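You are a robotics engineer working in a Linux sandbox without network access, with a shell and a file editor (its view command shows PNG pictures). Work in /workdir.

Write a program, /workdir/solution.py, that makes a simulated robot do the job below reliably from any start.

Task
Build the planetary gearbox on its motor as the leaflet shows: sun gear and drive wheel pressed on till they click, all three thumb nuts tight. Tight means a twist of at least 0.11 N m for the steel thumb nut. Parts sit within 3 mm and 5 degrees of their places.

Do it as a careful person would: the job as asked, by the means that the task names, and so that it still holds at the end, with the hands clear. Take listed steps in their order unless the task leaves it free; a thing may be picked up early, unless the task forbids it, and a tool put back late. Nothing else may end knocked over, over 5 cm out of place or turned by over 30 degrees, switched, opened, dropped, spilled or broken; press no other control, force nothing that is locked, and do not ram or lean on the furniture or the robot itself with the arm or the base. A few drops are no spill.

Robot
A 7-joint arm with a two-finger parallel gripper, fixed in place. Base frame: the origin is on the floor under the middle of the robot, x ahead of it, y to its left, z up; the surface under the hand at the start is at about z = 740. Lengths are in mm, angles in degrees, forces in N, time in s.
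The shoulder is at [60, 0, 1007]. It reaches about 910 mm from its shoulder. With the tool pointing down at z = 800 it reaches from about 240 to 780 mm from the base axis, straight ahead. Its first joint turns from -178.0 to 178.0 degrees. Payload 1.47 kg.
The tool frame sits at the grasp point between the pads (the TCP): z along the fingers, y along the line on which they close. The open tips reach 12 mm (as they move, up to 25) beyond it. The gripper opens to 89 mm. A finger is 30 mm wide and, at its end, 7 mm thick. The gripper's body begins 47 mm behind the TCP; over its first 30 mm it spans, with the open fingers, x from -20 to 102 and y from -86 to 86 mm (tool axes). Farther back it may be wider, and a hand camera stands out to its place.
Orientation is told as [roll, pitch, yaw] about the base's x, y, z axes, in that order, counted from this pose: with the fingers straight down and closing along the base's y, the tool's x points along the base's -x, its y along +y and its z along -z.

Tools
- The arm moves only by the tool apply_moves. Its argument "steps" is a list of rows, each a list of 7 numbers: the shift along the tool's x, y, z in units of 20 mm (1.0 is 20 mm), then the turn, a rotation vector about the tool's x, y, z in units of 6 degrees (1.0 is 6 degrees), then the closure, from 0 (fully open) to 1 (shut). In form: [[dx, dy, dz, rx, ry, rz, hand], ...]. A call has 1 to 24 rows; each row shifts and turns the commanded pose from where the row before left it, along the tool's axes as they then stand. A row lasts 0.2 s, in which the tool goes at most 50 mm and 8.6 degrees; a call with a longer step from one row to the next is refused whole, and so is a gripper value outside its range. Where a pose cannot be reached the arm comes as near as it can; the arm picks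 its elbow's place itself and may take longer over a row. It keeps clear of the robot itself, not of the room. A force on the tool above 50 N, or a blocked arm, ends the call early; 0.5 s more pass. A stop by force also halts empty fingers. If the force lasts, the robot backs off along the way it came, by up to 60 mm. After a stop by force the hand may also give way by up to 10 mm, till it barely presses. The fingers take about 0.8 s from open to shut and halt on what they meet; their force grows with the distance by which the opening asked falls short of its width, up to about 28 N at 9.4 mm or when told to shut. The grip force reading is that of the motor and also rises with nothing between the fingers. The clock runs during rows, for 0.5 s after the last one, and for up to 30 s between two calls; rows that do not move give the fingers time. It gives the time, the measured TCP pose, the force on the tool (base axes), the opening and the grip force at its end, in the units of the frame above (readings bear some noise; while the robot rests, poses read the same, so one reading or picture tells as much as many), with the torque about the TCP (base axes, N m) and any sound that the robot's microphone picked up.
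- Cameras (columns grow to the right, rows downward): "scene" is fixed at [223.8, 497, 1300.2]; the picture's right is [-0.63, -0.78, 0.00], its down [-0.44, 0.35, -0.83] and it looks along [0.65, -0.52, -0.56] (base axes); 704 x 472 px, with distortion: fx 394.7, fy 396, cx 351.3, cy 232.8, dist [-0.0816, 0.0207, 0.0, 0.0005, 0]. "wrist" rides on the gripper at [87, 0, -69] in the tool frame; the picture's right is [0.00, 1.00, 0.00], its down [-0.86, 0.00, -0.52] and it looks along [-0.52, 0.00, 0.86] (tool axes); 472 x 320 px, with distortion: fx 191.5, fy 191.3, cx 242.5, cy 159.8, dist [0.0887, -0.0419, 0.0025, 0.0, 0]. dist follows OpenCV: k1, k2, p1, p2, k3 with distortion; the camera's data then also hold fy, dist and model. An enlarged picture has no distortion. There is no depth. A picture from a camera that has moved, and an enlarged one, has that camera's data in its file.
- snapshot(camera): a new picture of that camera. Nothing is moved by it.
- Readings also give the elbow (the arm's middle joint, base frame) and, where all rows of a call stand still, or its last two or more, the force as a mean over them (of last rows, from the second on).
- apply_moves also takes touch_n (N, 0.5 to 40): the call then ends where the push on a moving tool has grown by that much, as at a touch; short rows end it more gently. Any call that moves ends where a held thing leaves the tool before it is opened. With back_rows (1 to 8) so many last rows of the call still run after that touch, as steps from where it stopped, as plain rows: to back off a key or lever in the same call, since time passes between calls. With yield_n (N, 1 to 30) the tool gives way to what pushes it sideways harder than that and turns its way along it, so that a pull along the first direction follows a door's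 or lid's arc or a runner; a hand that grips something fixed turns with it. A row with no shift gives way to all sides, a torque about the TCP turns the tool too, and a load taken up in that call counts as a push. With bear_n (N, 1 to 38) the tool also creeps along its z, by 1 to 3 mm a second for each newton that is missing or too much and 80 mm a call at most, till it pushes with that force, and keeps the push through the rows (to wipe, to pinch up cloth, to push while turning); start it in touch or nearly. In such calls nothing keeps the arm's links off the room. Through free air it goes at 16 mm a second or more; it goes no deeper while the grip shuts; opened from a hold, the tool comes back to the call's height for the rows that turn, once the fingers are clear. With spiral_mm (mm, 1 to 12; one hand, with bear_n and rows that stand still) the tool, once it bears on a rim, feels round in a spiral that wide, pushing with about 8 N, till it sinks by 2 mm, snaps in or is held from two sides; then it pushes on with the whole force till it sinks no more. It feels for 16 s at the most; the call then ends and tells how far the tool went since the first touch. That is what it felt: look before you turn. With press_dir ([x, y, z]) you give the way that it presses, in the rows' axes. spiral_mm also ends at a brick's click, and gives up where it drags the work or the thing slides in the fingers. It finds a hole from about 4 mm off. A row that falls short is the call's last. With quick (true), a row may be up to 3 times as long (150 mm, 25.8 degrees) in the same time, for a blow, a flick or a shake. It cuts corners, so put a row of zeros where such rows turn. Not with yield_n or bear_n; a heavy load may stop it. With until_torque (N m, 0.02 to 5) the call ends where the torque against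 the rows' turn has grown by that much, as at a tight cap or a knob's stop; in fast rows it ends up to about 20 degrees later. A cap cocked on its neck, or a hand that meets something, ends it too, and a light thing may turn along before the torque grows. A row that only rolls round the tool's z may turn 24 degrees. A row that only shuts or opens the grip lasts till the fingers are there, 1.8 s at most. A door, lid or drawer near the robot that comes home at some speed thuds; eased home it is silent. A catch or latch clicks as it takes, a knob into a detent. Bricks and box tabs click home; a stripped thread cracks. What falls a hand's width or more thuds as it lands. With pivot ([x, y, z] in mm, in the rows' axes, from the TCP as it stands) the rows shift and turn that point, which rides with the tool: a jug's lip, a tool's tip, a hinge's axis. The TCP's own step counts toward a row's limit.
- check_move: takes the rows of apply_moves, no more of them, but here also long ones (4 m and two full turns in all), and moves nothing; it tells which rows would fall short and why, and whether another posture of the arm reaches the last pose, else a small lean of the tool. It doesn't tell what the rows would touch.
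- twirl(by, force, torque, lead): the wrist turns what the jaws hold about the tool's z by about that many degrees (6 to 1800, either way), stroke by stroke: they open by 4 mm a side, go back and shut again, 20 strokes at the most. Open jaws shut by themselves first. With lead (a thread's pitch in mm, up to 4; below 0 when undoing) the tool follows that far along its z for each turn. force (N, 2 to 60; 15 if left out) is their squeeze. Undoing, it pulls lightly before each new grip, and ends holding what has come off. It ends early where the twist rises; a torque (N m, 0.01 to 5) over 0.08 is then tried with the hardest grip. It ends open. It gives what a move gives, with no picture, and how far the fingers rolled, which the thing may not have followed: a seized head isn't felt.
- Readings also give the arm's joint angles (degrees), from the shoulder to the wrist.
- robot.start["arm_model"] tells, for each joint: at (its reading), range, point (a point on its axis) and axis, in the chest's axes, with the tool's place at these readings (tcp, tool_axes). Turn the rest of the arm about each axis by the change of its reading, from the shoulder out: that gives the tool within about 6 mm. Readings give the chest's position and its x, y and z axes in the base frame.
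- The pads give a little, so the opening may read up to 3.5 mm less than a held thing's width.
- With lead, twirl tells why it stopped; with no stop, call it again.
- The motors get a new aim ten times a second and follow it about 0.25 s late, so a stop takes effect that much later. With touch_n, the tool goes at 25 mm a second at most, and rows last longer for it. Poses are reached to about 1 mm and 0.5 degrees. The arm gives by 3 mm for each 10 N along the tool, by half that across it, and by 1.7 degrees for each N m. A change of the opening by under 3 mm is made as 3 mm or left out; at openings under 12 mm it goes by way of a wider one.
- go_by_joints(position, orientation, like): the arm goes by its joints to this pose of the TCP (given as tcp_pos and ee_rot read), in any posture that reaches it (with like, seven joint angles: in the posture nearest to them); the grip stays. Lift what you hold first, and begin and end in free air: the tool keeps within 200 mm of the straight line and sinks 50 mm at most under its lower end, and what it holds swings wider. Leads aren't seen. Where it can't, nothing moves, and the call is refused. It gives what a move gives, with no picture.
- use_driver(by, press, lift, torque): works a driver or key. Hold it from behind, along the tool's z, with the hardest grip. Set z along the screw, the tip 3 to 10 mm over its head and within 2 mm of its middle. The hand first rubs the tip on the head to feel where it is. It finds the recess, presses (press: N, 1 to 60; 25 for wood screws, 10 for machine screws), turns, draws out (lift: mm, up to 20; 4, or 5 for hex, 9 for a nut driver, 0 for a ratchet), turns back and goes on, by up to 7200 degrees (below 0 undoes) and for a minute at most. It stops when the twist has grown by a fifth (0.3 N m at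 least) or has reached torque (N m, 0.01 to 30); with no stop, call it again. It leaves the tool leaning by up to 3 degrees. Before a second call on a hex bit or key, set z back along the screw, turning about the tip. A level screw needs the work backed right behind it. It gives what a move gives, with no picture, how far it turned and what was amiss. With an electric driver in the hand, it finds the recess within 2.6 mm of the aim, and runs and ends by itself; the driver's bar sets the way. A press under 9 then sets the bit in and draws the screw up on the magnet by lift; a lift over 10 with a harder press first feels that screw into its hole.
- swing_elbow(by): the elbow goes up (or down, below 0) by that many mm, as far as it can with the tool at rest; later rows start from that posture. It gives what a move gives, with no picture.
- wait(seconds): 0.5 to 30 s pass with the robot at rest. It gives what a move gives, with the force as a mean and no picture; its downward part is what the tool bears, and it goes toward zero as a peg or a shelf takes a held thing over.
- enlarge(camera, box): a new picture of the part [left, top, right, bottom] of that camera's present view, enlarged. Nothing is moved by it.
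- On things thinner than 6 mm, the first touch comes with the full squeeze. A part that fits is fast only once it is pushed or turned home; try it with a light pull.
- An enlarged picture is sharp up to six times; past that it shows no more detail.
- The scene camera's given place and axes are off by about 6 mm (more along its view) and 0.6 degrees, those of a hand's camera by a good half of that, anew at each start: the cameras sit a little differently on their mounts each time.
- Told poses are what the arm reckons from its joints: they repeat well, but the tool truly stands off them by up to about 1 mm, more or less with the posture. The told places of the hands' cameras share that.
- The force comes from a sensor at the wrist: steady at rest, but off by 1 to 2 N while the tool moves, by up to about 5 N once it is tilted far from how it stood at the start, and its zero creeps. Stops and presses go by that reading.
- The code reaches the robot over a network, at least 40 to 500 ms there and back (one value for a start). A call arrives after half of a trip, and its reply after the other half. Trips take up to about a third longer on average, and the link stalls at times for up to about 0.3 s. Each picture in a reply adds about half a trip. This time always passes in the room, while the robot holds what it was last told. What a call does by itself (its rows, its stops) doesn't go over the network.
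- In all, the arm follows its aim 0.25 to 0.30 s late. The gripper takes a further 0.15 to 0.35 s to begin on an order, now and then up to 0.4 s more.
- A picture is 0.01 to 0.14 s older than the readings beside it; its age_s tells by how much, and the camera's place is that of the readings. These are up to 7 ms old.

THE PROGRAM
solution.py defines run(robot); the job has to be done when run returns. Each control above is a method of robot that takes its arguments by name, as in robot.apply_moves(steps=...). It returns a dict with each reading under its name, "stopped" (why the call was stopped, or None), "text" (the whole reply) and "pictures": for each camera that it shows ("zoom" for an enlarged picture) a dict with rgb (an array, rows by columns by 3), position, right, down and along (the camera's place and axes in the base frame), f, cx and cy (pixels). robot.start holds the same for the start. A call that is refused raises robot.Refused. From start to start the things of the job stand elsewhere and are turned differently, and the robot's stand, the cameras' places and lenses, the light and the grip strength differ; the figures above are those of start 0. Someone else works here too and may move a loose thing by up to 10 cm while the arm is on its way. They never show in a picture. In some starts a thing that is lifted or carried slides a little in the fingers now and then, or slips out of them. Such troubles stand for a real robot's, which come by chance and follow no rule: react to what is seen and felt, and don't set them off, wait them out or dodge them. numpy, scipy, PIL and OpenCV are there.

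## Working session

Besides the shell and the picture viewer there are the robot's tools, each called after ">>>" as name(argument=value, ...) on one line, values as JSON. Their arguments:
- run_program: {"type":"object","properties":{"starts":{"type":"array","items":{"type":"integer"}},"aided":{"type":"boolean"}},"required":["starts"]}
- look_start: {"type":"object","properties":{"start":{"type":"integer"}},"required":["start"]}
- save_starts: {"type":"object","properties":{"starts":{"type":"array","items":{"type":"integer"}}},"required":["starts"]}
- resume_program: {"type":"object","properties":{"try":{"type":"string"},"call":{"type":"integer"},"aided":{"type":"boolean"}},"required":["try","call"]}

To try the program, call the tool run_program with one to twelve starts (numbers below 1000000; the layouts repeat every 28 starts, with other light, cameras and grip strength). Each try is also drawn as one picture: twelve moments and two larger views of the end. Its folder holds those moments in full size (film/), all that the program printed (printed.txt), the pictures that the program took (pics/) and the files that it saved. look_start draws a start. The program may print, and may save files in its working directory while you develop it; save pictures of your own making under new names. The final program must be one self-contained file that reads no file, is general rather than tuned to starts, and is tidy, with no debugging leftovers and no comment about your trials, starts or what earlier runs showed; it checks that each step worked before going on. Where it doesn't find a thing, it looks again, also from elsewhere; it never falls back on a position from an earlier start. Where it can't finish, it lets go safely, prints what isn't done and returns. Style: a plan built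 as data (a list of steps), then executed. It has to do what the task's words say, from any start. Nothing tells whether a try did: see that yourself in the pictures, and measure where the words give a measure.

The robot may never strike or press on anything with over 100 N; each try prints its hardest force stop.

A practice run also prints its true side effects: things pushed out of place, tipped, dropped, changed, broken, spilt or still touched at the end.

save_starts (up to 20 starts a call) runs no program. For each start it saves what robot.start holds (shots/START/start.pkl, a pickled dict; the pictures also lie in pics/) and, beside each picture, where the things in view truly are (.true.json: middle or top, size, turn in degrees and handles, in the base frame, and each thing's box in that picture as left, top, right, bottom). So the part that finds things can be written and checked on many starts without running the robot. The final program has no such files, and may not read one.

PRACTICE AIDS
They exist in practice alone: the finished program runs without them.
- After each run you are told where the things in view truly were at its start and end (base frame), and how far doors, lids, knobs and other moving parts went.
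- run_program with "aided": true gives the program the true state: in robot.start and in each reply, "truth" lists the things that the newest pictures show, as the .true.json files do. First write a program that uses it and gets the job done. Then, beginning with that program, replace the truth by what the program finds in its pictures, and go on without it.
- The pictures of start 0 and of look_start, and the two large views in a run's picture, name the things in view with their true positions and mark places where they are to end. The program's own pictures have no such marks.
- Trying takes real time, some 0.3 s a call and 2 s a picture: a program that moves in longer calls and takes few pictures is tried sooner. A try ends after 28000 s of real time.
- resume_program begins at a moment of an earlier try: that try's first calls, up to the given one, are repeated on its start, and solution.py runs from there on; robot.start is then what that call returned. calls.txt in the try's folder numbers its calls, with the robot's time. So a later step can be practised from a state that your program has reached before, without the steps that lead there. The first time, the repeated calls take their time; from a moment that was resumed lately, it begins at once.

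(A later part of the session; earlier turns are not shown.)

```bash
cd /workdir; cat src/d_arm.py src/e_bench.py
```

```text
# --------------------------------------------------------------------------------------------------- arm

WRIST_LIMIT = 158.0
ZERO_TURN = pose(turn=(0, 180, 0))


class Arm:
    """Moves the tool and keeps the latest readings."""

    def __init__(self, robot):
        self.robot = robot
        self.reading = robot.start
        self.aim = self.pose
        self.closure = 0.0
        self.held_width = 0.0       # of the part in the fingers
        self.clicked = False
        self.shoulder = np.array([60.0, 0.0, 1007.0])

    @property
    def pose(self):
        turn = Rotation.from_euler("xyz", self.reading["ee_rot"], degrees=True).as_rotvec(degrees=True)
        return pose(self.reading["tcp_pos"], turn) @ ZERO_TURN

    @property
    def force(self):
        return np.array(self.reading.get("mean force", self.reading["ft_force"]))

    @property
    def opening(self):
        return self.reading["gripper_width"]

    def azimuth(self, position):
        return bearing(position[:2] - self.shoulder[:2])

    def wrist_turn(self, tool):
        """The heading counted from straight outward, which is about what the last joint has to turn."""
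        return wrap(yaw_of(tool) - self.azimuth(tool[:3, 3]))

    def spare_reach(self, tool):
        """How far the arm is from being stretched out or folded up at this pose."""
        x, y, z = transform(inverse(tool), self.shoulder)
        span = np.hypot(np.hypot(x, y) - 76.0, z + 247.0)
        return min(648.8 - span, span - 170.0)

    def take(self, reading, aim=None):
        """Notes a reply.  Without `aim`, the commanded pose is taken to be the measured one."""
        self.reading = reading
        self.aim = self.pose if aim is None else aim
        heard = str(reading.get("heard"))
        self.clicked |= "snap" in heard or "click" in heard
        if self.opening < 0.6 * self.held_width or self.held_width and "left the tool" in str(reading["stopped"]):
            self.held_width = 0.0
            raise Dropped
        return reading["stopped"]

    def follow(self, path, rest=0, **options):
        """Runs through the poses, one row each; tells why it was stopped, if it was."""
        path = list(path) + [path[-1] if path else self.aim] * rest
        for first in range(0, len(path), 24):
            rows, last = [], self.aim
            for target in path[first:first + 24]:
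                step = inverse(last) @ target
                rows.append([*map(float, step[:3, 3] / 20), *map(float, turn_of(step) / 6), self.closure])
                last = target
            reading = self.robot.apply_moves(steps=rows, **options)
            if self.take(reading, None if reading["stopped"] else last):
                return reading["stopped"]
        return None

    def line(self, target, step=30.0, turn=7.0, start=None):
        """The poses of a straight way to the target."""
        start = self.aim if start is None else start
        shift, rotation = target[:3, 3] - start[:3, 3], turn_of(target @ inverse(start))
        count = int(max(1, np.ceil(np.linalg.norm(shift) / step), np.ceil(np.linalg.norm(rotation) / turn)))
        spin = pose(turn=turn_of(start))
        return [pose(start[:3, 3] + shift * k / count, rotation * k / count) @ spin for k in range(1, count + 1)]

    def roll(self, by, step, start=None):
        """The poses of a turn about the tool's z."""
        start = self.aim if start is None else start
        count = int(max(1, np.ceil(abs(by) / step)))
        return [start @ upright(yaw=by * k / count) for k in range(1, count + 1)]

    def placed(self, position, like):
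        """The pose at a position that has the wrist turn and the tilt of another."""
        return tool_pose(position, self.azimuth(position) + self.wrist_turn(like), tilt_of(like))

    def swing(self, target, start=None, step=42.0):
        """The poses of a way round the shoulder on which the wrist stays within its range."""
        def coordinates(tool):
            position = tool[:3, 3]
            return np.array([np.linalg.norm(position[:2] - self.shoulder[:2]), self.azimuth(position), position[2],
                             self.wrist_turn(tool), tilt_of(tool)])

        first, last = coordinates(self.aim if start is None else start), coordinates(target)
        radius, azimuth, height, wrist, tilt = change = last - first
        length = np.linalg.norm([radius, np.radians(azimuth) * max(first[0], last[0]), height])
        count = int(max(1, np.ceil(length / step), np.ceil(np.hypot(azimuth + wrist, tilt) / 8)))
        path = []
        for k in range(1, count):
            radius, azimuth, height, wrist, tilt = first + change * k / count
            path.append(tool_pose(polar(radius, azimuth, height) + self.shoulder * (1, 1, 0), azimuth + wrist, tilt))
        return path + [target]

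    def travel(self, target, height):
        """Goes up to a height, across and down to the target, and comes to rest."""
        start, end = (raised(tool, max(0.0, height - tool[2, 3])) for tool in (self.aim, target))
        if apart(start, end) < 3 and np.linalg.norm(turn_of(inverse(start) @ end)) < 6:
            path = self.line(target)
        else:
            path = self.line(start) + [start] + self.swing(end, start) + [end] + self.line(target, start=end)
        self.go(path)

    def go(self, path):
        """Runs through poses in free air and comes to rest."""
        if self.follow(path, rest=1):
            raise Trouble("the arm was stopped on its way: " + self.reading["stopped"])

    @property
    def wound_up(self):
        """Whether the elbow has drifted far to one side."""
        return abs(self.reading["joint angles"][2]) > 25

    def unwind(self, target):
        """Goes by the joints to the target, with the elbow upright."""
        like = [self.azimuth(target[:3, 3]), 10, 0, 100, 0, 70, -self.wrist_turn(target)]
        angles = Rotation.from_matrix((target @ ZERO_TURN)[:3, :3]).as_euler("xyz", degrees=True)
        reading = self.robot.go_by_joints(position=target[:3, 3].tolist(), orientation=angles.tolist(),
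                                          like=[float(angle) for angle in like])
        self.take(reading, None if reading["stopped"] else target)

    def set_opening(self, opening):
        """Sets the opening that the next rows ask for."""
        self.closure = float(np.clip(1 - opening / FULL_OPENING, 0, 1))
        self.held_width *= opening == 0

    def grip(self, opening, rest=0):
        self.set_opening(opening)
        return self.follow([], rest=1 + rest)


# ------------------------------------------------------------------------------------- what is on the table

TABLE_GUESS = 740.0
PLATE_HEIGHT = 47.8
SHAFT_HEIGHT = 15.0
TRAVEL_HEIGHT = 185.0
GOOD_FIT = 0.5
FAIR_FIT = 0.45
FARTHEST_ROLL = 260.0
LEAFLET_LEAN = 25.0


def hidden_by(thing, point, eye):
    into = inverse(thing.pose)
    return thing.shape.hides(transform(into, [point]), transform(into, eye))[0]


class Bench:
    """Finds the motor and the loose parts, and knows where there is room."""

    def __init__(self, arm, camera, wanted):
        self.arm, self.camera = arm, camera
        self.table = TABLE_GUESS
        self.wanted = wanted    # the shapes of the motor and of the parts that are not on it yet
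        self.things = []        # the motor and the loose parts
        self.built = []         # the parts that are on the motor
        self.places = []        # all places where a thing has lain
        self.mirages = []       # places where a closer look showed nothing
        self.falls = {}         # for each shape, where such a part last fell

    @property
    def motor(self):
        return self.of_kind(MOTOR)[0]

    def of_kind(self, shape):
        return sorted((thing for thing in self.things if thing.shape is shape), key=lambda thing: -thing.quality)

    def lacks(self, shape):
        return len(self.of_kind(shape)) < self.wanted.count(shape)

    @property
    def stack(self):
        return self.of_kind(MOTOR)[:1] + self.built

    @property
    def stack_top(self):
        return max(thing.pose[2, 3] + thing.shape.height for thing in self.stack)

    def in_stack(self, shape):
        return next(thing for thing in self.stack if thing.shape is shape)

    def travel(self, target):
        """Takes the empty hand to the target, and rights the elbow on the way if it needs that."""
        arm = self.arm
        if arm.wound_up:
            station = self.stations(arm.azimuth(arm.aim[:3, 3]))[0]
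            arm.go(arm.line(raised(arm.aim, max(0, station[2, 3] - arm.aim[2, 3]))))
            arm.unwind(station)
        arm.travel(target, self.table + TRAVEL_HEIGHT)

    def stations(self, azimuth):
        """Two poses for the tool that together show the table in one direction, near and far."""
        foot = self.arm.shoulder * (1, 1, 0)
        return [tool_pose(foot + polar(radius, azimuth, self.table + 260), azimuth, tilt)
                for radius, tilt in ((480, 0), (550, 31))]

    def look_at(self, place, kinds):
        """Notes the things of these kinds that lie round a place."""
        azimuth = self.arm.azimuth(place)
        radius = np.clip(np.linalg.norm(place[:2] - self.arm.shoulder[:2]) - 50, 300, 620)
        self.arm.set_opening(FULL_OPENING)
        self.travel(tool_pose(self.arm.shoulder * (1, 1, 0) + polar(radius, azimuth, self.table + 190), azimuth, 15))
        self.look_round(kinds)

    def survey(self, kinds, azimuth):
        """Looks over the table, from one direction outward, till all things of these kinds are found."""
        ahead = [azimuth + 38 * k for k in sorted(range(-2, 3), key=lambda k: abs(azimuth + 38 * k) + 100 * abs(k))]
        self.arm.set_opening(FULL_OPENING)
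        while ahead and any(map(self.lacks, kinds)):
            stations = self.stations(ahead.pop(0))
            for station in stations[::-1] if tilt_of(self.arm.aim) > 20 else stations:
                if any(map(self.lacks, kinds)):
                    self.travel(station)
                    self.look_round(kinds)
            if self.of_kind(MOTOR):
                ahead.sort(key=lambda direction: abs(direction - self.arm.azimuth(self.motor.pose[:3, 3])))

    def look_round(self, kinds):
        """Notes the things of these kinds that show from where the arm stands."""
        top = self.camera.overview(self.table)
        self.note_upright(top, kinds)
        for shape in kinds:
            if shape.rests and shape in self.falls and self.lacks(shape):
                self.note_fallen(top, shape)

    def note_upright(self, top, kinds):
        leads = []
        for shape in kinds:
            for score, place in top.candidates(shape, self.table + PLATE_HEIGHT * (shape is MOTOR), 25):
                if shape.period == 120 and shape.radius > 30:
                    score = min(score, 1.5 * top.best_yaw(shape, place)[1])
                if score > 0.35 and painted(shape, top.tint(shape, place)) and (
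                        shape is MOTOR or not self.behind_stack(place + (0, 0, shape.height), top.eye)):
                    leads.append((shape, place, score))
        pictures = []
        for shape, place, _ in sorted(leads, key=lambda lead: (-lead[0].radius // 15, -lead[2])):
            if any(self.overlap(thing, shape, place) and (thing.shape is shape or thing.shape.radius > 2 * shape.radius)
                   for thing in self.things):
                continue
            near = [view for where, view in pictures if np.linalg.norm(where - place) < 5]
            if not near:
                near = [self.camera.aim_at(place + (0, 0, shape.height / 2), shape.radius + 22)]
                pictures.append((place, near[0]))
            found = search(near[0], shape, place, 5, self.blockers(place) * (shape is not MOTOR), 4, by_colour=True)
            if found and found.quality > GOOD_FIT:
                self.note(found)

    def note_fallen(self, top, shape):
        """Looks at what is not accounted for round the place of a fall, the nearest first."""
        def distance(place):
            return np.linalg.norm((place - self.falls[shape])[:2])

        loose = [thing for thing in self.things if thing.shape is not MOTOR]
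        places = [place for place in top.clutter(0.8 * shape.radius)
                  if distance(place) < FARTHEST_ROLL and not self.behind_stack(place, top.eye)
                  and not any(hidden_by(thing, place, top.eye) or self.overlap(thing, shape, place) for thing in loose)]
        for place in sorted(places, key=distance)[:8]:
            place = top.eye + (place - top.eye) / top.scale(self.table + shape.radius) - (0, 0, shape.radius)
            view = self.camera.aim_at(place + (0, 0, shape.radius), shape.radius + 22)
            found = search(view, shape, place, shape.radius + 3, self.blockers(place), fallen=True)
            if found and found.quality > FAIR_FIT and self.note(found):
                return

    def behind_stack(self, point, eye):
        return any(hidden_by(thing, point, eye) for thing in self.stack)

    def blockers(self, place):
        """The motor and what is on it, if they may hide something at this place."""
        return [(thing.shape, thing.pose) for thing in self.stack if apart(thing.pose, pose(place)) < 160]

    @staticmethod
    def overlap(thing, shape, place):
        return np.linalg.norm(thing.middle[:2] - place[:2]) < 0.65 * (thing.shape.radius + shape.radius)

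    def note(self, found):
        """Keeps a find, unless something else fits better there or closer looks showed nothing; tells whether."""
        rivals = [thing for thing in self.things if self.overlap(thing, found.shape, found.middle)]
        if (any(thing.quality >= found.quality for thing in rivals)
                or sum(np.linalg.norm(found.middle[:2] - place) < 10 for place in self.mirages) > 1):
            return False
        self.things = [thing for thing in self.things if thing not in rivals] + [found]
        self.places.append(found.middle[:2])
        return True

    def forget(self, part):
        self.things.remove(part)
        self.mirages.append(part.middle[:2])

    def calibrate(self):
        """Finds how the camera truly sits on the hand, from views of the motor from several sides."""
        arm, camera, motor = self.arm, self.camera, self.motor
        centre = motor.pose[:3, 3]
        outward = arm.azimuth(centre)
        motor.pose = turned_near(motor.pose, outward, 120)
        finds, tools, tolds = [], [], []
        for turn, back in ((0, 80), (-120, 0), (120, 0), (0, 0)):
            station = tool_pose(centre + polar(-back, outward, 80), outward + turn)
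            arm.travel(station, station[2, 3] if finds else self.table + TRAVEL_HEIGHT)
            view = camera.aim_at(centre + (0, 0, 18), 58)
            tools.append(arm.pose)
            tolds.append(view.told)
            found = search(view, MOTOR, centre, 20, slack=4)
            if found:
                found = fit(view, MOTOR, turned_near(found.pose, outward, 120), shift=(3, 3, 5), turn=(1, 1, 3))
            if found and found.quality > GOOD_FIT:
                finds.append(found)
        if len(finds) < 3:
            raise Trouble("the motor did not show well enough to calibrate the camera")

        def placer(view):
            return lambda n: inverse(view.told @ pose(n[:3], n[3:6])) @ motor.pose @ upright(n[6:9], n[9])

        marks = np.array([polar(STUD_CIRCLE, angle, z) for angle in THIRDS for z in (0, 43)])
        spreads = np.array([4, 4, 4, 0.5, 0.5, 0.5, 20, 20, 20, 10])

        def misfits(numbers):
            return np.concatenate([(seen.view.project(transform(placer(seen.view)(numbers), marks))
                                    - seen.view.pixels(transform(seen.pose, marks))).ravel() for seen in finds]
                                  + [numbers / spreads])

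        numbers = least_squares(misfits, np.zeros(10)).x
        numbers = refine([Sight(seen.view, MOTOR, placer(seen.view)) for seen in finds], numbers, spreads, (0.7, 0.4, 0.3, 0.3))
        camera.correction = pose(numbers[:3], numbers[3:6])
        camera.match_readings(tools, tolds)
        motor.pose = shifted(motor.pose @ upright(numbers[6:9], numbers[9]), -camera.offset)
        self.feel_height()

    def feel_height(self):
        """Touches the motor's shaft, since views from all round leave the camera's height open."""
        arm, camera, motor = self.arm, self.camera, self.motor
        heading = arm.azimuth(motor.pose[:3, 3])
        touching = tool_pose(motor.pose[:3, 3] + polar(3.5, heading + 90, SHAFT_HEIGHT + tip_length(0)), heading)
        arm.grip(0)
        if arm.follow(arm.line(raised(touching, 18)), touch_n=4) or not arm.follow(
                arm.line(raised(touching, -16), step=1.5), touch_n=3):
            raise Trouble("the motor's shaft is not where it shows")
        error = arm.pose[2, 3] - touching[2, 3]
        arm.follow(arm.line(raised(arm.aim, 60)))
        camera.correction = inverse(camera.told_mount) @ pose((0, 0, -error)) @ camera.mount
        motor.pose = raised(motor.pose, error)
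        self.table = motor.pose[2, 3] - PLATE_HEIGHT
        parts, self.things = [thing for thing in self.things if thing is not motor], [motor]
        for part in parts:
            seen_at = part.view.pixels(part.pose[None, :3, 3])
            part.view.camera = camera.tool_at(part.view.told) @ camera.mount
            part.pose = upright(part.view.on_plane(seen_at, self.table)[0], yaw_of(part.pose))
            self.note(part)

    def clearance(self, tool, hand, things):
        """How far the hand at this pose stays from these things.  Heights are known better, and count fourfold."""
        skin = transform(tool, hand.skin)
        columns = np.array([[*transform(thing.pose, (x, y, top)), radius] for thing in things if apart(thing.pose, tool) < 340
                            for x, y, _, radius, _, top in thing.shape.solids]).reshape(-1, 4)
        skin = skin[skin[:, 2] < columns[:, 2].max(initial=0) + 10]
        beside = np.hypot(skin[:, :1] - columns[:, 0], skin[:, 1:2] - columns[:, 1]) - columns[:, 3]
        return np.maximum(beside, 4 * (skin[:, 2:] - columns[:, 2])).min(initial=10.0)

    def leaflet_clearance(self, tool, hand, part):
        """The same for a leaflet that leans back from just behind the part, or from well behind the motor."""
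        into = inverse(self.motor.pose)
        foot = max(transform(into, part.middle)[0] + part.shape.radius + 30, 150)
        skin = transform(into @ tool, hand.skin)
        return (foot + (skin[:, 2] + PLATE_HEIGHT) * np.tan(np.radians(LEAFLET_LEAN)) - skin[:, 0]).min()

    def free_spots(self, near):
        """Roomy places within easy reach, the best first, among the places where things have lain."""
        places = np.array(self.places)
        spots = np.vstack([(share * places[:, None] + (1 - share) * places).reshape(-1, 2) for share in (0, 0.25, 0.5)])
        room = np.min([np.linalg.norm(spots - thing.pose[:2, 3], axis=1) - thing.shape.radius * (1 + 0.7 * (thing.shape is MOTOR))
                       for thing in self.things], 0)
        radius = np.linalg.norm(spots - self.arm.shoulder[:2], axis=1)
        merit = np.minimum(room, 75) - np.maximum(0, np.abs(radius - 510) - 80) - 0.02 * np.linalg.norm(spots - near[:2], axis=1)
        best = []
        for spot in spots[np.argsort(-merit)]:
            if len(best) < 5 and all(np.linalg.norm(spot - other[:2]) > 35 for other in best):
                best.append(np.array([*spot, self.table]))
        return best
```

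```bash
cd /workdir; cat src/f_plan.py src/g_build.py
```

```text
# -------------------------------------------------------------------------------------------------- the plan

@dataclass
class Grip:
    """How the fingers meet an upright part."""
    width: float            # between the pads
    tips: float             # the height of the finger tips over the part's underside
    shift: float = 0.0      # where its axis lies along the tool's x
    turns: tuple = (0.0,)   # the tool's headings that will do, in the part's frame

    def holding(self, turn, tilt=0.0):
        """The tool's pose in the part's frame.  Tilted fingers hold it with their lower, rounded corner."""
        corner = ((CORNER_RADIUS - 15) * np.sign(tilt) if tilt else self.shift, 0, tip_length(self.width) - CORNER_RADIUS)
        return tool_pose((0, 0, self.tips + CORNER_RADIUS), turn, tilt) @ pose(np.negative(corner))


@dataclass
class Step:
    shape: Shape
    guide: Shape            # what is measured to find the seat
    seat: np.ndarray        # the part's place, round the guide's axis and over the motor's plate
    entry: float            # the height over the seat at which it meets what it goes on
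    grip: Grip              # how it is held while it is put in
    push: Grip              # how the finger tips push on its top
    finish: str = "settle"  # the method of Builder that takes it home
    stop: float = 0.0       # the height over the seat down to which it slides freely in the fingers


def every(step, period=360):
    return tuple(range(0, period, step))


PLAN = [
    Step(CARRIER, MOTOR, upright(), 4, Grip(39.6, 0.3, -6, (0, -8, 8)), Grip(35, 4.5, -6)),
    Step(SUN, MOTOR, upright((0, 0, 4.5)), 10.5, Grip(17.4, 2, -11.5), Grip(7.5, 10, -10), "press", 1.2),
    *[Step(PLANET, CARRIER, upright(polar(PIN_CIRCLE, angle, 4.5), 15), 23, Grip(11.5, 11.5, -2, every(5, 30)), Grip(7.5, 18, -2))
      for angle in THIRDS],
    Step(RING, MOTOR, upright(), 43.2, Grip(54.7, 16, -9.5), Grip(50, 28.8, -9.5)),
    Step(OUTPUT, CARRIER, upright((0, 0, 22.5)), 5, Grip(7.9, 23, 0, every(15, 120)), Grip(0, 35.8)),
    Step(COVER, RING, upright((0, 0, 28.8)), 21, Grip(29.5, 6.5, 0, every(15, 120)), Grip(22, 13.7)),
    Step(BEARING, COVER, upright((0, 0, 38.3)), 20, Grip(22, 2.3, 0, every(15)), Grip(12, 7), "settle", 2.2),
    *[Step(NUT, COVER, upright(polar(STUD_CIRCLE, angle, 33.9)), 9.3, Grip(16.7, 9.8, 0, every(15)), Grip(8, 16.3), "screw", 6.5)
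      for angle in THIRDS],
    Step(WHEEL, COVER, upright((0, 0, 45.1)), 13.2, Grip(19.9, 8, 0, every(15)), Grip(7.5, 17), "press", 1.3),
]


# ---------------------------------------------------------------------------------------------- the builder

PICK_HOVER = 45.0
SEAT_HOVER = 25.0
CARRY_HEIGHT = 44.0
APPROACH_SLACK = 10.0
RELEASE_SLACK = 5.0
LEAST_CLEARANCE = 1.0
LEAST_SPARE_REACH = 9.0
TILTS = (-22, -11, 0, 12, 25, 38, 50, 62)       # those at which the hand stays clear of the table
UNFIT = -100.0                                  # the merit of a pose that has no room
SPINS = (0, -5, 5, -10, 10)                     # by which a part may have turned since it was seen
SEAT_TOLERANCE = 1.5
SETTLE_FORCE = 10.0
PRESS_FORCES = (24.0, 34.0)
THREAD_PITCH = 1.0
STROKE_LIMIT = 150.0
TWISTS = (0.16, 0.145, 0.13, 0.12)              # N m; the later ones are for fingers that slip before the first


@dataclass
class Grasp:
    """A way to take a part from the table."""
    width: float
    holding: np.ndarray     # the tool's pose in the part's frame
    direct: bool = False    # whether the part can be put in that way
    swing: float = 0.0      # else, by how much the tool's tilt changes before it is set down again


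class Builder:
    def __init__(self, robot, plan):
        self.arm = Arm(robot)
        self.camera = Camera(robot, self.arm)
        self.bench = Bench(self.arm, self.camera, [MOTOR] + [step.shape for step in plan])
        self.held = None        # the part in the hand, with its pose in the tool's frame

    def prepare(self):
        """Finds the motor and the parts, and calibrates the camera."""
        arm, bench = self.arm, self.bench
        azimuth = arm.azimuth(arm.pose[:3, 3])
        azimuth -= 20 * np.sign(azimuth)
        arm.unwind(bench.stations(azimuth)[0])
        bench.survey(KINDS, azimuth)
        if bench.lacks(MOTOR):
            bench.survey(KINDS, azimuth + 19)
        if bench.lacks(MOTOR):
            raise Trouble("the motor was not found")
        bench.calibrate()
        bench.survey(KINDS, arm.azimuth(bench.motor.pose[:3, 3]))

    # ------------------------------------------------------------------------------------- choosing grasps

    def in_range(self, tool):
        above = raised(tool, self.bench.table + TRAVEL_HEIGHT - tool[2, 3])
        return (abs(self.arm.wrist_turn(tool)) < WRIST_LIMIT
                and min(self.arm.spare_reach(tool), self.arm.spare_reach(above)) > LEAST_SPARE_REACH)

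    def merit(self, tool, room):
        """How good a pose is; `room` gives the hand's clearance there."""
        if not self.in_range(tool):
            return 10 * UNFIT
        clearance = room()
        return min(clearance, 6.0) - (self.arm.wrist_turn(tool) / 110) ** 2 + UNFIT * (clearance < LEAST_CLEARANCE)

    def table_merit(self, grasp, part):
        """The merit of a grasp on a part that is on the table."""
        bench, tool = self.bench, part.pose @ grasp.holding
        wide, narrow = hand_at(grasp.width + APPROACH_SLACK), hand_at(grasp.width + 3)

        def room():
            others = [thing for thing in bench.things if thing is not part] + bench.built
            free = min(bench.clearance(tool, wide, others) - 2, bench.leaflet_clearance(tool, wide, part))
            own = 1.0 if has_fallen(part.pose) or grasp.swing else min(bench.clearance(tool, hand, [part]) for hand in (wide, narrow))
            return free if own > 0.9 else min(free, own - 1)

        return self.merit(tool, room)

    def seat_of(self, step, guide=None):
        """Where the step's part belongs; a planet gear is turned so that it meshes with the sun gear."""
        bench = self.bench
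        guide = (guide or bench.in_stack(step.guide)).pose
        mesh = wrap(yaw_of(guide) - yaw_of(bench.in_stack(SUN).pose), 30) if step.shape is PLANET else 0.0
        return upright((*guide[:2, 3], bench.motor.pose[2, 3]), yaw_of(guide)) @ step.seat @ upright(yaw=mesh)

    def best_seating(self, step, holding):
        """Of the equal ways to seat a part that is held like this, the best as (merit, its spin)."""
        def merit(spin):
            tool = self.seat_of(step) @ upright((0, 0, step.stop + 0.5), spin) @ holding
            return self.merit(tool, lambda: min(self.bench.clearance(tool, hand_at(step.grip.width + slack), self.bench.stack)
                                                for slack in (0, RELEASE_SLACK)))

        return max((merit(spin), spin) for spin in every(step.shape.period or 15))

    def choose_grasp(self, step, part):
        """The best grasp in which the part can be put in; else one in which it can be set down better, or None."""
        grip, period = step.grip, step.shape.period
        seatings = np.array([self.best_seating(step, grip.holding(turn))[0] if period else 0 for turn in grip.turns])
        seatings = np.minimum(seatings - min(seatings.max(), 0), 0)
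        direct = [(seating, Grasp(grip.width, grip.holding(turn + spin), True))
                  for turn, seating in zip(grip.turns, seatings) for spin in every(period or 360)]
        for options in chain(self.righting_grasps(part) if has_fallen(part.pose) else [direct], self.relay_grasps(grip, part)):
            merit, grasp = max(((bonus + self.table_merit(grasp, part), grasp) for bonus, grasp in options),
                               key=lambda option: option[0])
            if merit > UNFIT / 2:
                return grasp
        return None

    def relay_grasps(self, grip, part):
        """Groups of grasps, ever more tilted, in which a part can be taken to a better place."""
        shape, lean = part.shape, lean_of(part.pose)
        middle = part.middle[2] - shape.lowest(part.pose)
        if lean < 25:
            grips = [replace(grip, tips=tips, shift=0.0, turns=every(5)) for tips in [grip.tips] + [shape.height - 7] * (shape is RING)]
        elif lean > 150:
            grips = [Grip(2 * shape.radius, shape.height - 6, turns=every(5))]
        else:
            grips = [Grip(width, middle - depth, turns=[turn + side + skew for side in (0, 180) for skew in range(-20, 21, 5)])
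                     for width, turn in ((2 * shape.radius, 0), (shape.height + 2, 90)) for depth in (4, 1.5)]
        level = upright((*part.middle[:2], shape.lowest(part.pose)), bearing(part.pose[:2, 2 * has_fallen(part.pose)]))
        for tilt in (0, 12, 20, 28, 35, 42, -12, 48, -22, 55):
            yield [(0, Grasp(other.width, inverse(part.pose) @ level @ other.holding(turn, tilt)))
                   for other in grips for turn in other.turns]

    def righting_grasps(self, part):
        """Groups of grasps across a fallen part, those first that let it be turned up farthest and set down softest."""
        shape, lean, table = part.shape, lean_of(part.pose), self.bench.table
        width, top_side = 2 * shape.radius - 0.3, bearing(part.pose[:2, 2])
        waist = transform(part.pose, (0, 0, shape.waist))
        waist[2] = max(waist[2], table + 6.5)
        hand, groups = hand_at(width), []
        for tilt, way, along in product(TILTS, (1, -1), (-8, -5, -2, 1, 4)):
            swing = np.clip(tilt + way * lean, TILTS[0], TILTS[-1]) - tilt
            headings = every(20) if lean > 150 else [top_side + 90 - 90 * way]
            tools = [tool_pose(waist, heading, tilt) @ pose((-along, 0, 3.5 - tip_length(width))) for heading in headings]
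            if swing and hand.lowest(tools[0]) > table + 0.7:
                grasps = [Grasp(width, inverse(part.pose) @ tool, swing=swing) for tool in tools]
                end = tool_pose((0, 0, 0), 0, tilt + swing)
                drop = max(0.0, shape.lowest(end @ inverse(grasps[0].holding)) - hand.lowest(end))
                cost = (lean - abs(swing)) / 6 + drop / 4 + (abs(tilt) + abs(tilt + swing)) / 100
                groups.append((cost, [(0, grasp) for grasp in grasps]))
        return [options for _, options in sorted(groups, key=lambda group: group[0])]

    # ------------------------------------------------------------------------------------------ fetching

    def next_part(self, shape, near):
        """The loose part of this kind to take next; if none is known, it is looked for from a place outward."""
        bench = self.bench
        if bench.lacks(shape):
            bench.look_at(near, [shape])
        for offset in (0, 19, -10):
            if not bench.of_kind(shape):
                bench.survey([shape], self.arm.azimuth(near) + offset)
            if not bench.of_kind(shape):
                bench.mirages.clear()
                bench.falls.setdefault(shape, near)
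        if not bench.of_kind(shape):
            raise Trouble(f"no {shape.name} was found")
        return min(bench.of_kind(shape), key=lambda part: has_fallen(part.pose))

    def fetch(self, step):
        """Takes the step's part from the table, so that it can be put in."""
        arm, bench, shape = self.arm, self.bench, step.shape
        place = bench.motor.pose[:3, 3]
        for _ in range(16):
            part = self.next_part(shape, place)
            place = np.array([*part.middle[:2], bench.table])
            part.pose = shape.laid(part.pose, place)
            grasp = self.choose_grasp(step, part)
            if not grasp:
                bench.forget(part)
                continue
            arm.set_opening(grasp.width + APPROACH_SLACK)
            bench.travel(raised(part.pose @ grasp.holding, PICK_HOVER))
            if not self.confirm(part, place) or self.table_merit(grasp, part) < UNFIT:
                continue
            if not self.take(part, grasp):
                bench.look_at(place, [kind for kind in KINDS[1:] if kind in bench.wanted])
                continue
            bench.things.remove(part)
            if grasp.direct:
                return
            self.set_down(grasp.swing)
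        raise Trouble(f"the {shape.name} could not be taken")

    def confirm(self, part, place):
        """Measures a loose part from close by; tells whether it lies as expected."""
        bench, camera, shape = self.bench, self.camera, part.shape
        fallen = shape in bench.falls
        view = camera.aim_at(part.middle, shape.radius + 14 + 8 * fallen)
        self.arm.aim = camera.tool_at(view.told)
        seen = search(view, shape, place, 10 + 6 * fallen, [camera.fingers(view)] + bench.blockers(place),
                      fallen=fallen, lean=lean_of(part.pose))
        if not seen or seen.quality < (FAIR_FIT if has_fallen(seen.pose) else GOOD_FIT):
            bench.forget(part)
            return False
        expected, period = part.pose, shape.period or 1
        part.pose = max((seen.pose @ upright(yaw=spin) for spin in every(period)), key=lambda frame: frame[:3, 0] @ expected[:3, 0])
        return apart(expected, part.pose) < 4 and np.linalg.norm(turn_of(inverse(expected) @ part.pose)) < 8

    def take(self, part, grasp):
        """Goes down to the part and grips it; tells whether that worked."""
        arm, tool = self.arm, part.pose @ grasp.holding
        way = arm.line(raised(tool, 2), step=5) + arm.line(tool, step=1, start=raised(tool, 2))
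        if not arm.follow(way, touch_n=4) and arm.pose[2, 3] > tool[2, 3] + 0.3:
            arm.follow(arm.line(raised(arm.aim, tool[2, 3] - arm.pose[2, 3]), step=0.5), touch_n=4)
        if arm.pose[2, 3] < tool[2, 3] + 1.5:
            arm.grip(0, rest=1)
            if abs(arm.opening - grasp.width + 1) < (3 if grasp.direct else 8):
                arm.held_width = arm.opening
                self.held = Found(part.shape, inverse(arm.pose) @ part.pose)
                if not grasp.direct or self.look_at_held(part) > FAIR_FIT:
                    return True
        self.let_go(grasp.width + APPROACH_SLACK, PICK_HOVER)
        return False

    def look_at_held(self, standing=None):
        """Measures how the part sits between the pads, and tells how well it shows.

        `standing` is the part as it was seen before the pads centred it, if it has not been lifted since.
        """
        shape, camera = self.held.shape, self.camera
        view = camera.aim_at(shape.middle(self.arm.pose @ self.held.pose), shape.radius + 8)
        tool = camera.tool_at(view.told)
        guess, spins = tool @ self.held.pose, (0,)
        if standing:
            guess = shifted(standing.pose, -transform(inverse(tool), standing.middle)[1] * tool[:3, 1])
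            spins = SPINS if shape.period else spins
        seen = fit(view, shape, guess, [camera.fingers(view)], (2, 1, 0.02), (0.02, 0.02, 5), yaw_of(tool), spins)
        self.held = replace(seen, pose=inverse(tool) @ seen.pose)
        return seen.quality

    def has_slid(self):
        """Looks at the held part again; tells whether it has moved between the pads."""
        before = self.held
        if self.look_at_held() > 0.62 * before.quality and np.linalg.norm(self.held.pose[:3, 3] - before.pose[:3, 3]) < 1.2:
            return False
        self.held = before
        return True

    def lowest(self, tool):
        """The height of the lowest point of the hand and the held part."""
        return min(self.held.shape.lowest(tool @ self.held.pose), hand_at(round(self.arm.opening)).lowest(tool))

    def carry(self, target):
        """Takes the held part to the target: slowly and low, as long as the motor is not in the way."""
        arm, bench, hand = self.arm, self.bench, hand_at(round(self.arm.opening))

        def lifted(tool, height):
            return raised(tool, max(0.0, height - self.lowest(tool)))

        def beside_motor(tool):
            return (apart(tool, bench.motor.pose) > MOTOR.radius + max(self.held.shape.radius, 30) + 5
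                    and bench.clearance(tool, hand, bench.stack) > 8)

        start = lifted(arm.aim, bench.table + CARRY_HEIGHT)
        way = arm.swing(arm.placed((*target[:2, 3], start[2, 3]), start), start, step=18)
        low = [start] + list(takewhile(beside_motor, way))
        turn = arm.swing(arm.placed(low[-1][:3, 3], target), low[-1])
        low += takewhile(beside_motor, turn)
        if len(low) <= len(way) + len(turn):
            height = max(lifted(tool, bench.stack_top + 10)[2, 3] for tool in (low[-1], target))
            up, over = (raised(tool, height - tool[2, 3]) for tool in (low[-1], target))
            low += arm.line(up, start=low[-1]) + [up] + arm.swing(over, up, step=25)
        arm.go(arm.line(start, step=15) + low[1:] + arm.line(target, step=15, start=low[-1]))

    def set_down(self, swing=0.0):
        """Puts the held part on a free place of the table, with the tool's tilt changed by `swing`."""
        arm, bench, shape = self.arm, self.bench, self.held.shape
        grasp, options = Grasp(round(arm.opening), inverse(self.held.pose), swing=swing), []
        for rank, spot in enumerate(bench.free_spots(arm.pose[:3, 3])):
            tools = [tool_pose(spot, arm.azimuth(spot) + turn, tilt_of(arm.aim) + swing) for turn in range(-150, 151, 15)]
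            parts = [Found(shape, shape.laid(tool @ self.held.pose, spot)) for tool in tools]
            merit, part = max(((self.table_merit(grasp, part), part) for part in parts), key=lambda option: option[0])
            options.append((0.3 * rank - merit, rank, part))
        for _, _, part in sorted(options)[:3]:
            tool = part.pose @ grasp.holding
            tool = raised(tool, bench.table - self.lowest(tool))
            self.carry(raised(tool, CARRY_HEIGHT))
            arm.follow(arm.line(raised(tool, 10), step=5) + arm.line(raised(tool, -5), step=1.2, start=raised(tool, 10)), touch_n=3)
            if arm.pose[2, 3] < tool[2, 3] + 10:
                break
        self.let_go(grasp.width + APPROACH_SLACK, PICK_HOVER)
        if lean_of(part.pose) < 45:
            part.pose = shape.laid(upright(yaw=yaw_of(part.pose)), (*part.middle[:2], bench.table))
        bench.things.append(part)

    def let_go(self, opening, rise):
        self.arm.grip(opening, rest=1)
        self.held = None
        self.arm.follow(self.arm.line(raised(self.arm.aim, rise), step=12), rest=1)
        self.arm.aim = self.arm.pose

    # ---------------------------------------------------------------------------------------- putting in

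    def measure(self, thing, **options):
        """Where the motor or a part on it shows now."""
        camera = self.camera
        view = camera.aim_at(thing.middle, min(thing.shape.radius + 8, 54))
        blockers = [camera.fingers(view)] + [(other.shape, other.pose) for other in self.bench.stack if other is not thing]
        if self.held:
            blockers.append((self.held.shape, camera.tool_at(view.told) @ self.held.pose))
        spins = SPINS if thing.shape in (CARRIER, SUN, PLANET) else (0,)
        return fit(view, thing.shape, thing.pose, blockers, spins=spins, **options)

    def follow_gears(self):
        """Notes how the carrier and the sun gear have turned on the motor."""
        bench = self.bench
        for shape, riders in ((CARRIER, (CARRIER, PLANET)), (SUN, (SUN,))):
            gear = bench.in_stack(shape)
            seen = self.measure(gear)
            if seen.quality > GOOD_FIT:
                turn = gear.pose @ upright(yaw=yaw_of(seen.pose) - yaw_of(gear.pose)) @ inverse(gear.pose)
                for thing in bench.built:
                    thing.pose = turn @ thing.pose if thing.shape in riders else thing.pose

    def put_in(self, step, wary):
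        """Takes the held part to its seat and slides it on; gives the seat, or None if it has to be gripped anew."""
        arm, bench = self.arm, self.bench
        spin = upright(yaw=self.best_seating(step, inverse(self.held.pose))[1])
        seat = self.seat_of(step) @ spin
        hover = max(step.entry + SEAT_HOVER, bench.stack_top + 10 - seat[2, 3])
        self.carry(raised(seat, hover) @ inverse(self.held.pose))
        for _ in range(3):
            if self.has_slid() and wary:
                break
            guide = self.measure(bench.in_stack(step.guide))
            arm.aim = self.camera.tool_at(guide.view.told)
            if guide.quality > FAIR_FIT:
                seat = self.seat_of(step, guide) @ spin
            arm.go(arm.line(raised(seat, step.entry + 6) @ inverse(self.held.pose), step=10))
            if self.slide_on(step, seat):
                return seat
            arm.go(arm.line(raised(arm.aim, hover - self.gap(seat)), step=10))
            if step.shape is PLANET:
                self.follow_gears()
        self.set_down()
        return None

    def gap(self, seat):
        """How high the held part is over its seat."""
        return (self.arm.pose @ self.held.pose)[2, 3] - seat[2, 3]

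    def lower(self, step, seat):
        """Lowers the held part till it touches; gives the gap that is left."""
        self.arm.follow(self.arm.line(raised(self.arm.aim, step.stop - 3 - self.gap(seat)), step=1.5), touch_n=5)
        return self.gap(seat)

    def slide_on(self, step, seat):
        """Lowers the held part, and feels round where it is held up; tells whether it is on."""
        deep = step.stop + SEAT_TOLERANCE
        for _ in range(3):
            gap = self.lower(step, seat)
            if gap < deep:
                break
            self.arm.follow([], rest=6, bear_n=8, spiral_mm=2.5)
            if not deep < self.gap(seat) < gap - 1.5:
                break
        return self.gap(seat) < max(deep, step.entry - 5)

    # ---------------------------------------------------------------------------------------- taking home

    def push(self, step, seat, force=0.0):
        """Touches the part's top with the finger tips and pushes on it; gives its height over the seat."""
        arm = self.arm
        tool = seat @ step.push.holding(yaw_of(arm.aim) - yaw_of(seat))
        arm.grip(step.push.width)
        arm.go(arm.line(raised(tool, step.entry + 3), step=10))
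        touched = arm.follow(arm.line(raised(tool, -4), step=1.5), touch_n=4)
        if touched and force:
            arm.follow([], rest=12, bear_n=force)
        height = arm.pose[2, 3] - tool[2, 3]
        arm.follow(arm.line(raised(arm.aim, 0.7 * force + 8), step=8))
        arm.go(arm.line(seat @ raised(step.grip.holding(yaw_of(tool) - yaw_of(seat)), PICK_HOVER)))
        return height

    def shows_home(self, step, seat):
        self.arm.grip(60)
        seen = self.measure(Found(step.shape, seat), shift=(0.3, 0.3, 3), widths=(2, 1.2, 0.7, 0.4, 0.3, 0.3))
        return seen.quality > GOOD_FIT and abs(seen.pose[2, 3] - seat[2, 3]) < SEAT_TOLERANCE

    def settle(self, step, seat):
        """Lets go of a part that slides home, and helps it down if need be; tells whether it is home."""
        down = self.gap(seat) < SEAT_TOLERANCE and not step.stop
        self.let_go(step.grip.width + RELEASE_SLACK, PICK_HOVER)
        if down and self.shows_home(step, seat):
            return True
        height = self.push(step, seat, SETTLE_FORCE)
        if height > SEAT_TOLERANCE:
            self.take_back(step, raised(seat, height))
        elif height < -2 * SEAT_TOLERANCE:
            raise Dropped
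        return height <= SEAT_TOLERANCE

    def take_back(self, step, where):
        """Grips a part that sticks over its seat, and draws it off."""
        arm = self.arm
        grasp = Grasp(step.grip.width, step.grip.holding(yaw_of(arm.aim) - yaw_of(where)), True)
        arm.grip(grasp.width + RELEASE_SLACK)
        if not self.take(Found(step.shape, where), grasp):
            raise Trouble(f"the {step.shape.name} sticks over its seat")
        arm.go(arm.line(raised(arm.aim, step.entry + SEAT_HOVER), step=6))

    def press(self, step, seat):
        """Lets go of the part and presses it on till it clicks."""
        arm = self.arm
        self.let_go(step.grip.width + RELEASE_SLACK, step.shape.height + 5)
        for force in PRESS_FORCES:
            height = self.push(step, seat, force)
            if arm.clicked and height < SEAT_TOLERANCE + 1:
                return True
        if height > step.stop + SEAT_TOLERANCE:
            self.take_back(step, raised(seat, height))
            return False
        raise Trouble(f"the {step.shape.name} did not click")

    def screw(self, step, seat):
        """Turns the held nut down its stud, stroke by stroke, till it takes the twist."""
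        arm, opening = self.arm, step.grip.width + RELEASE_SLACK
        gap, twists, down, tight = self.gap(seat), list(TWISTS), False, False
        self.held, arm.held_width = None, 0.0
        for _ in range(18):
            if not down:
                bearing_on, by = raised(arm.aim, -0.8), arm.wrist_turn(arm.aim) + STROKE_LIMIT
                down = bool(arm.follow([arm.aim, bearing_on] + arm.roll(by, 23.5, bearing_on), until_torque=0.07))
                gap = max(0.0, gap - THREAD_PITCH * by / 360)
            elif arm.follow(arm.roll(72, 3), until_torque=twists.pop(0)):
                arm.follow(arm.roll(6, 2))
                tight = True
                break
            elif not twists:
                break
            else:
                down = False
            arm.grip(opening)
            back = arm.roll(arm.wrist_turn(arm.aim) - STROKE_LIMIT * (not down), 23.5)
            arm.follow(back + [raised(seat, gap) @ step.grip.holding(yaw_of(back[-1]) - yaw_of(seat))])
            arm.grip(0)
        self.let_go(opening, PICK_HOVER)
        if not tight or not (self.shows_home(step, seat) or abs(self.push(step, seat)) < SEAT_TOLERANCE + 1):
            raise Trouble(f"the {step.shape.name} is not tight on its seat")
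        return True

    # ------------------------------------------------------------------------------------------ the steps

    def perform(self, step):
        """Does one step of the plan, and tries again after a slip."""
        bench = self.bench
        if step.shape is PLANET:
            self.follow_gears()
        for attempt in range(8):
            try:
                if not self.held:
                    self.fetch(step)
                self.arm.clicked = False
                seat = self.put_in(step, wary=attempt < 4)
                if seat is not None and getattr(self, step.finish)(step, seat):
                    bench.built.append(Found(step.shape, seat))
                    bench.wanted.remove(step.shape)
                    return
            except Dropped:
                self.after_drop(step)
        raise Trouble(f"the {step.shape.name} would not go in")

    def after_drop(self, step):
        """Looks for the part that fell."""
        arm, bench = self.arm, self.bench
        place = bench.falls[step.shape] = arm.pose[:3, 3]
        bench.mirages.clear()
        self.let_go(step.grip.width + RELEASE_SLACK, PICK_HOVER)
        bench.look_at(place, [step.shape])
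        bench.survey([step.shape], arm.azimuth(place))

    def retire(self):
        """Sets down what is held and takes the hand clear."""
        arm, bench = self.arm, self.bench
        if self.held:
            with suppress(Dropped):
                arm.follow(arm.line(raised(arm.aim, max(0.0, bench.stack_top + 10 - self.lowest(arm.aim))), step=6))
                self.set_down()
        if arm.closure > 0 and arm.reading["grasp_force"] > 5:
            self.let_go(arm.opening + RELEASE_SLACK, PICK_HOVER)
        bench.travel(bench.stations(arm.azimuth(arm.aim[:3, 3]))[0])
        arm.grip(FULL_OPENING)


def run(robot):
    builder = Builder(robot, PLAN)
    done = 0
    try:
        builder.prepare()
        for step in PLAN:
            builder.perform(step)
            done += 1
        print("The gearbox is built.")
    except (Trouble, robot.Refused) as trouble:
        print(f"Stopped: {trouble}.  Not done:", ", ".join(step.shape.name for step in PLAN[done:]))
    try:
        builder.retire()
    except (Trouble, robot.Refused) as trouble:
        print(f"The hand could not be taken clear: {trouble}.")
```

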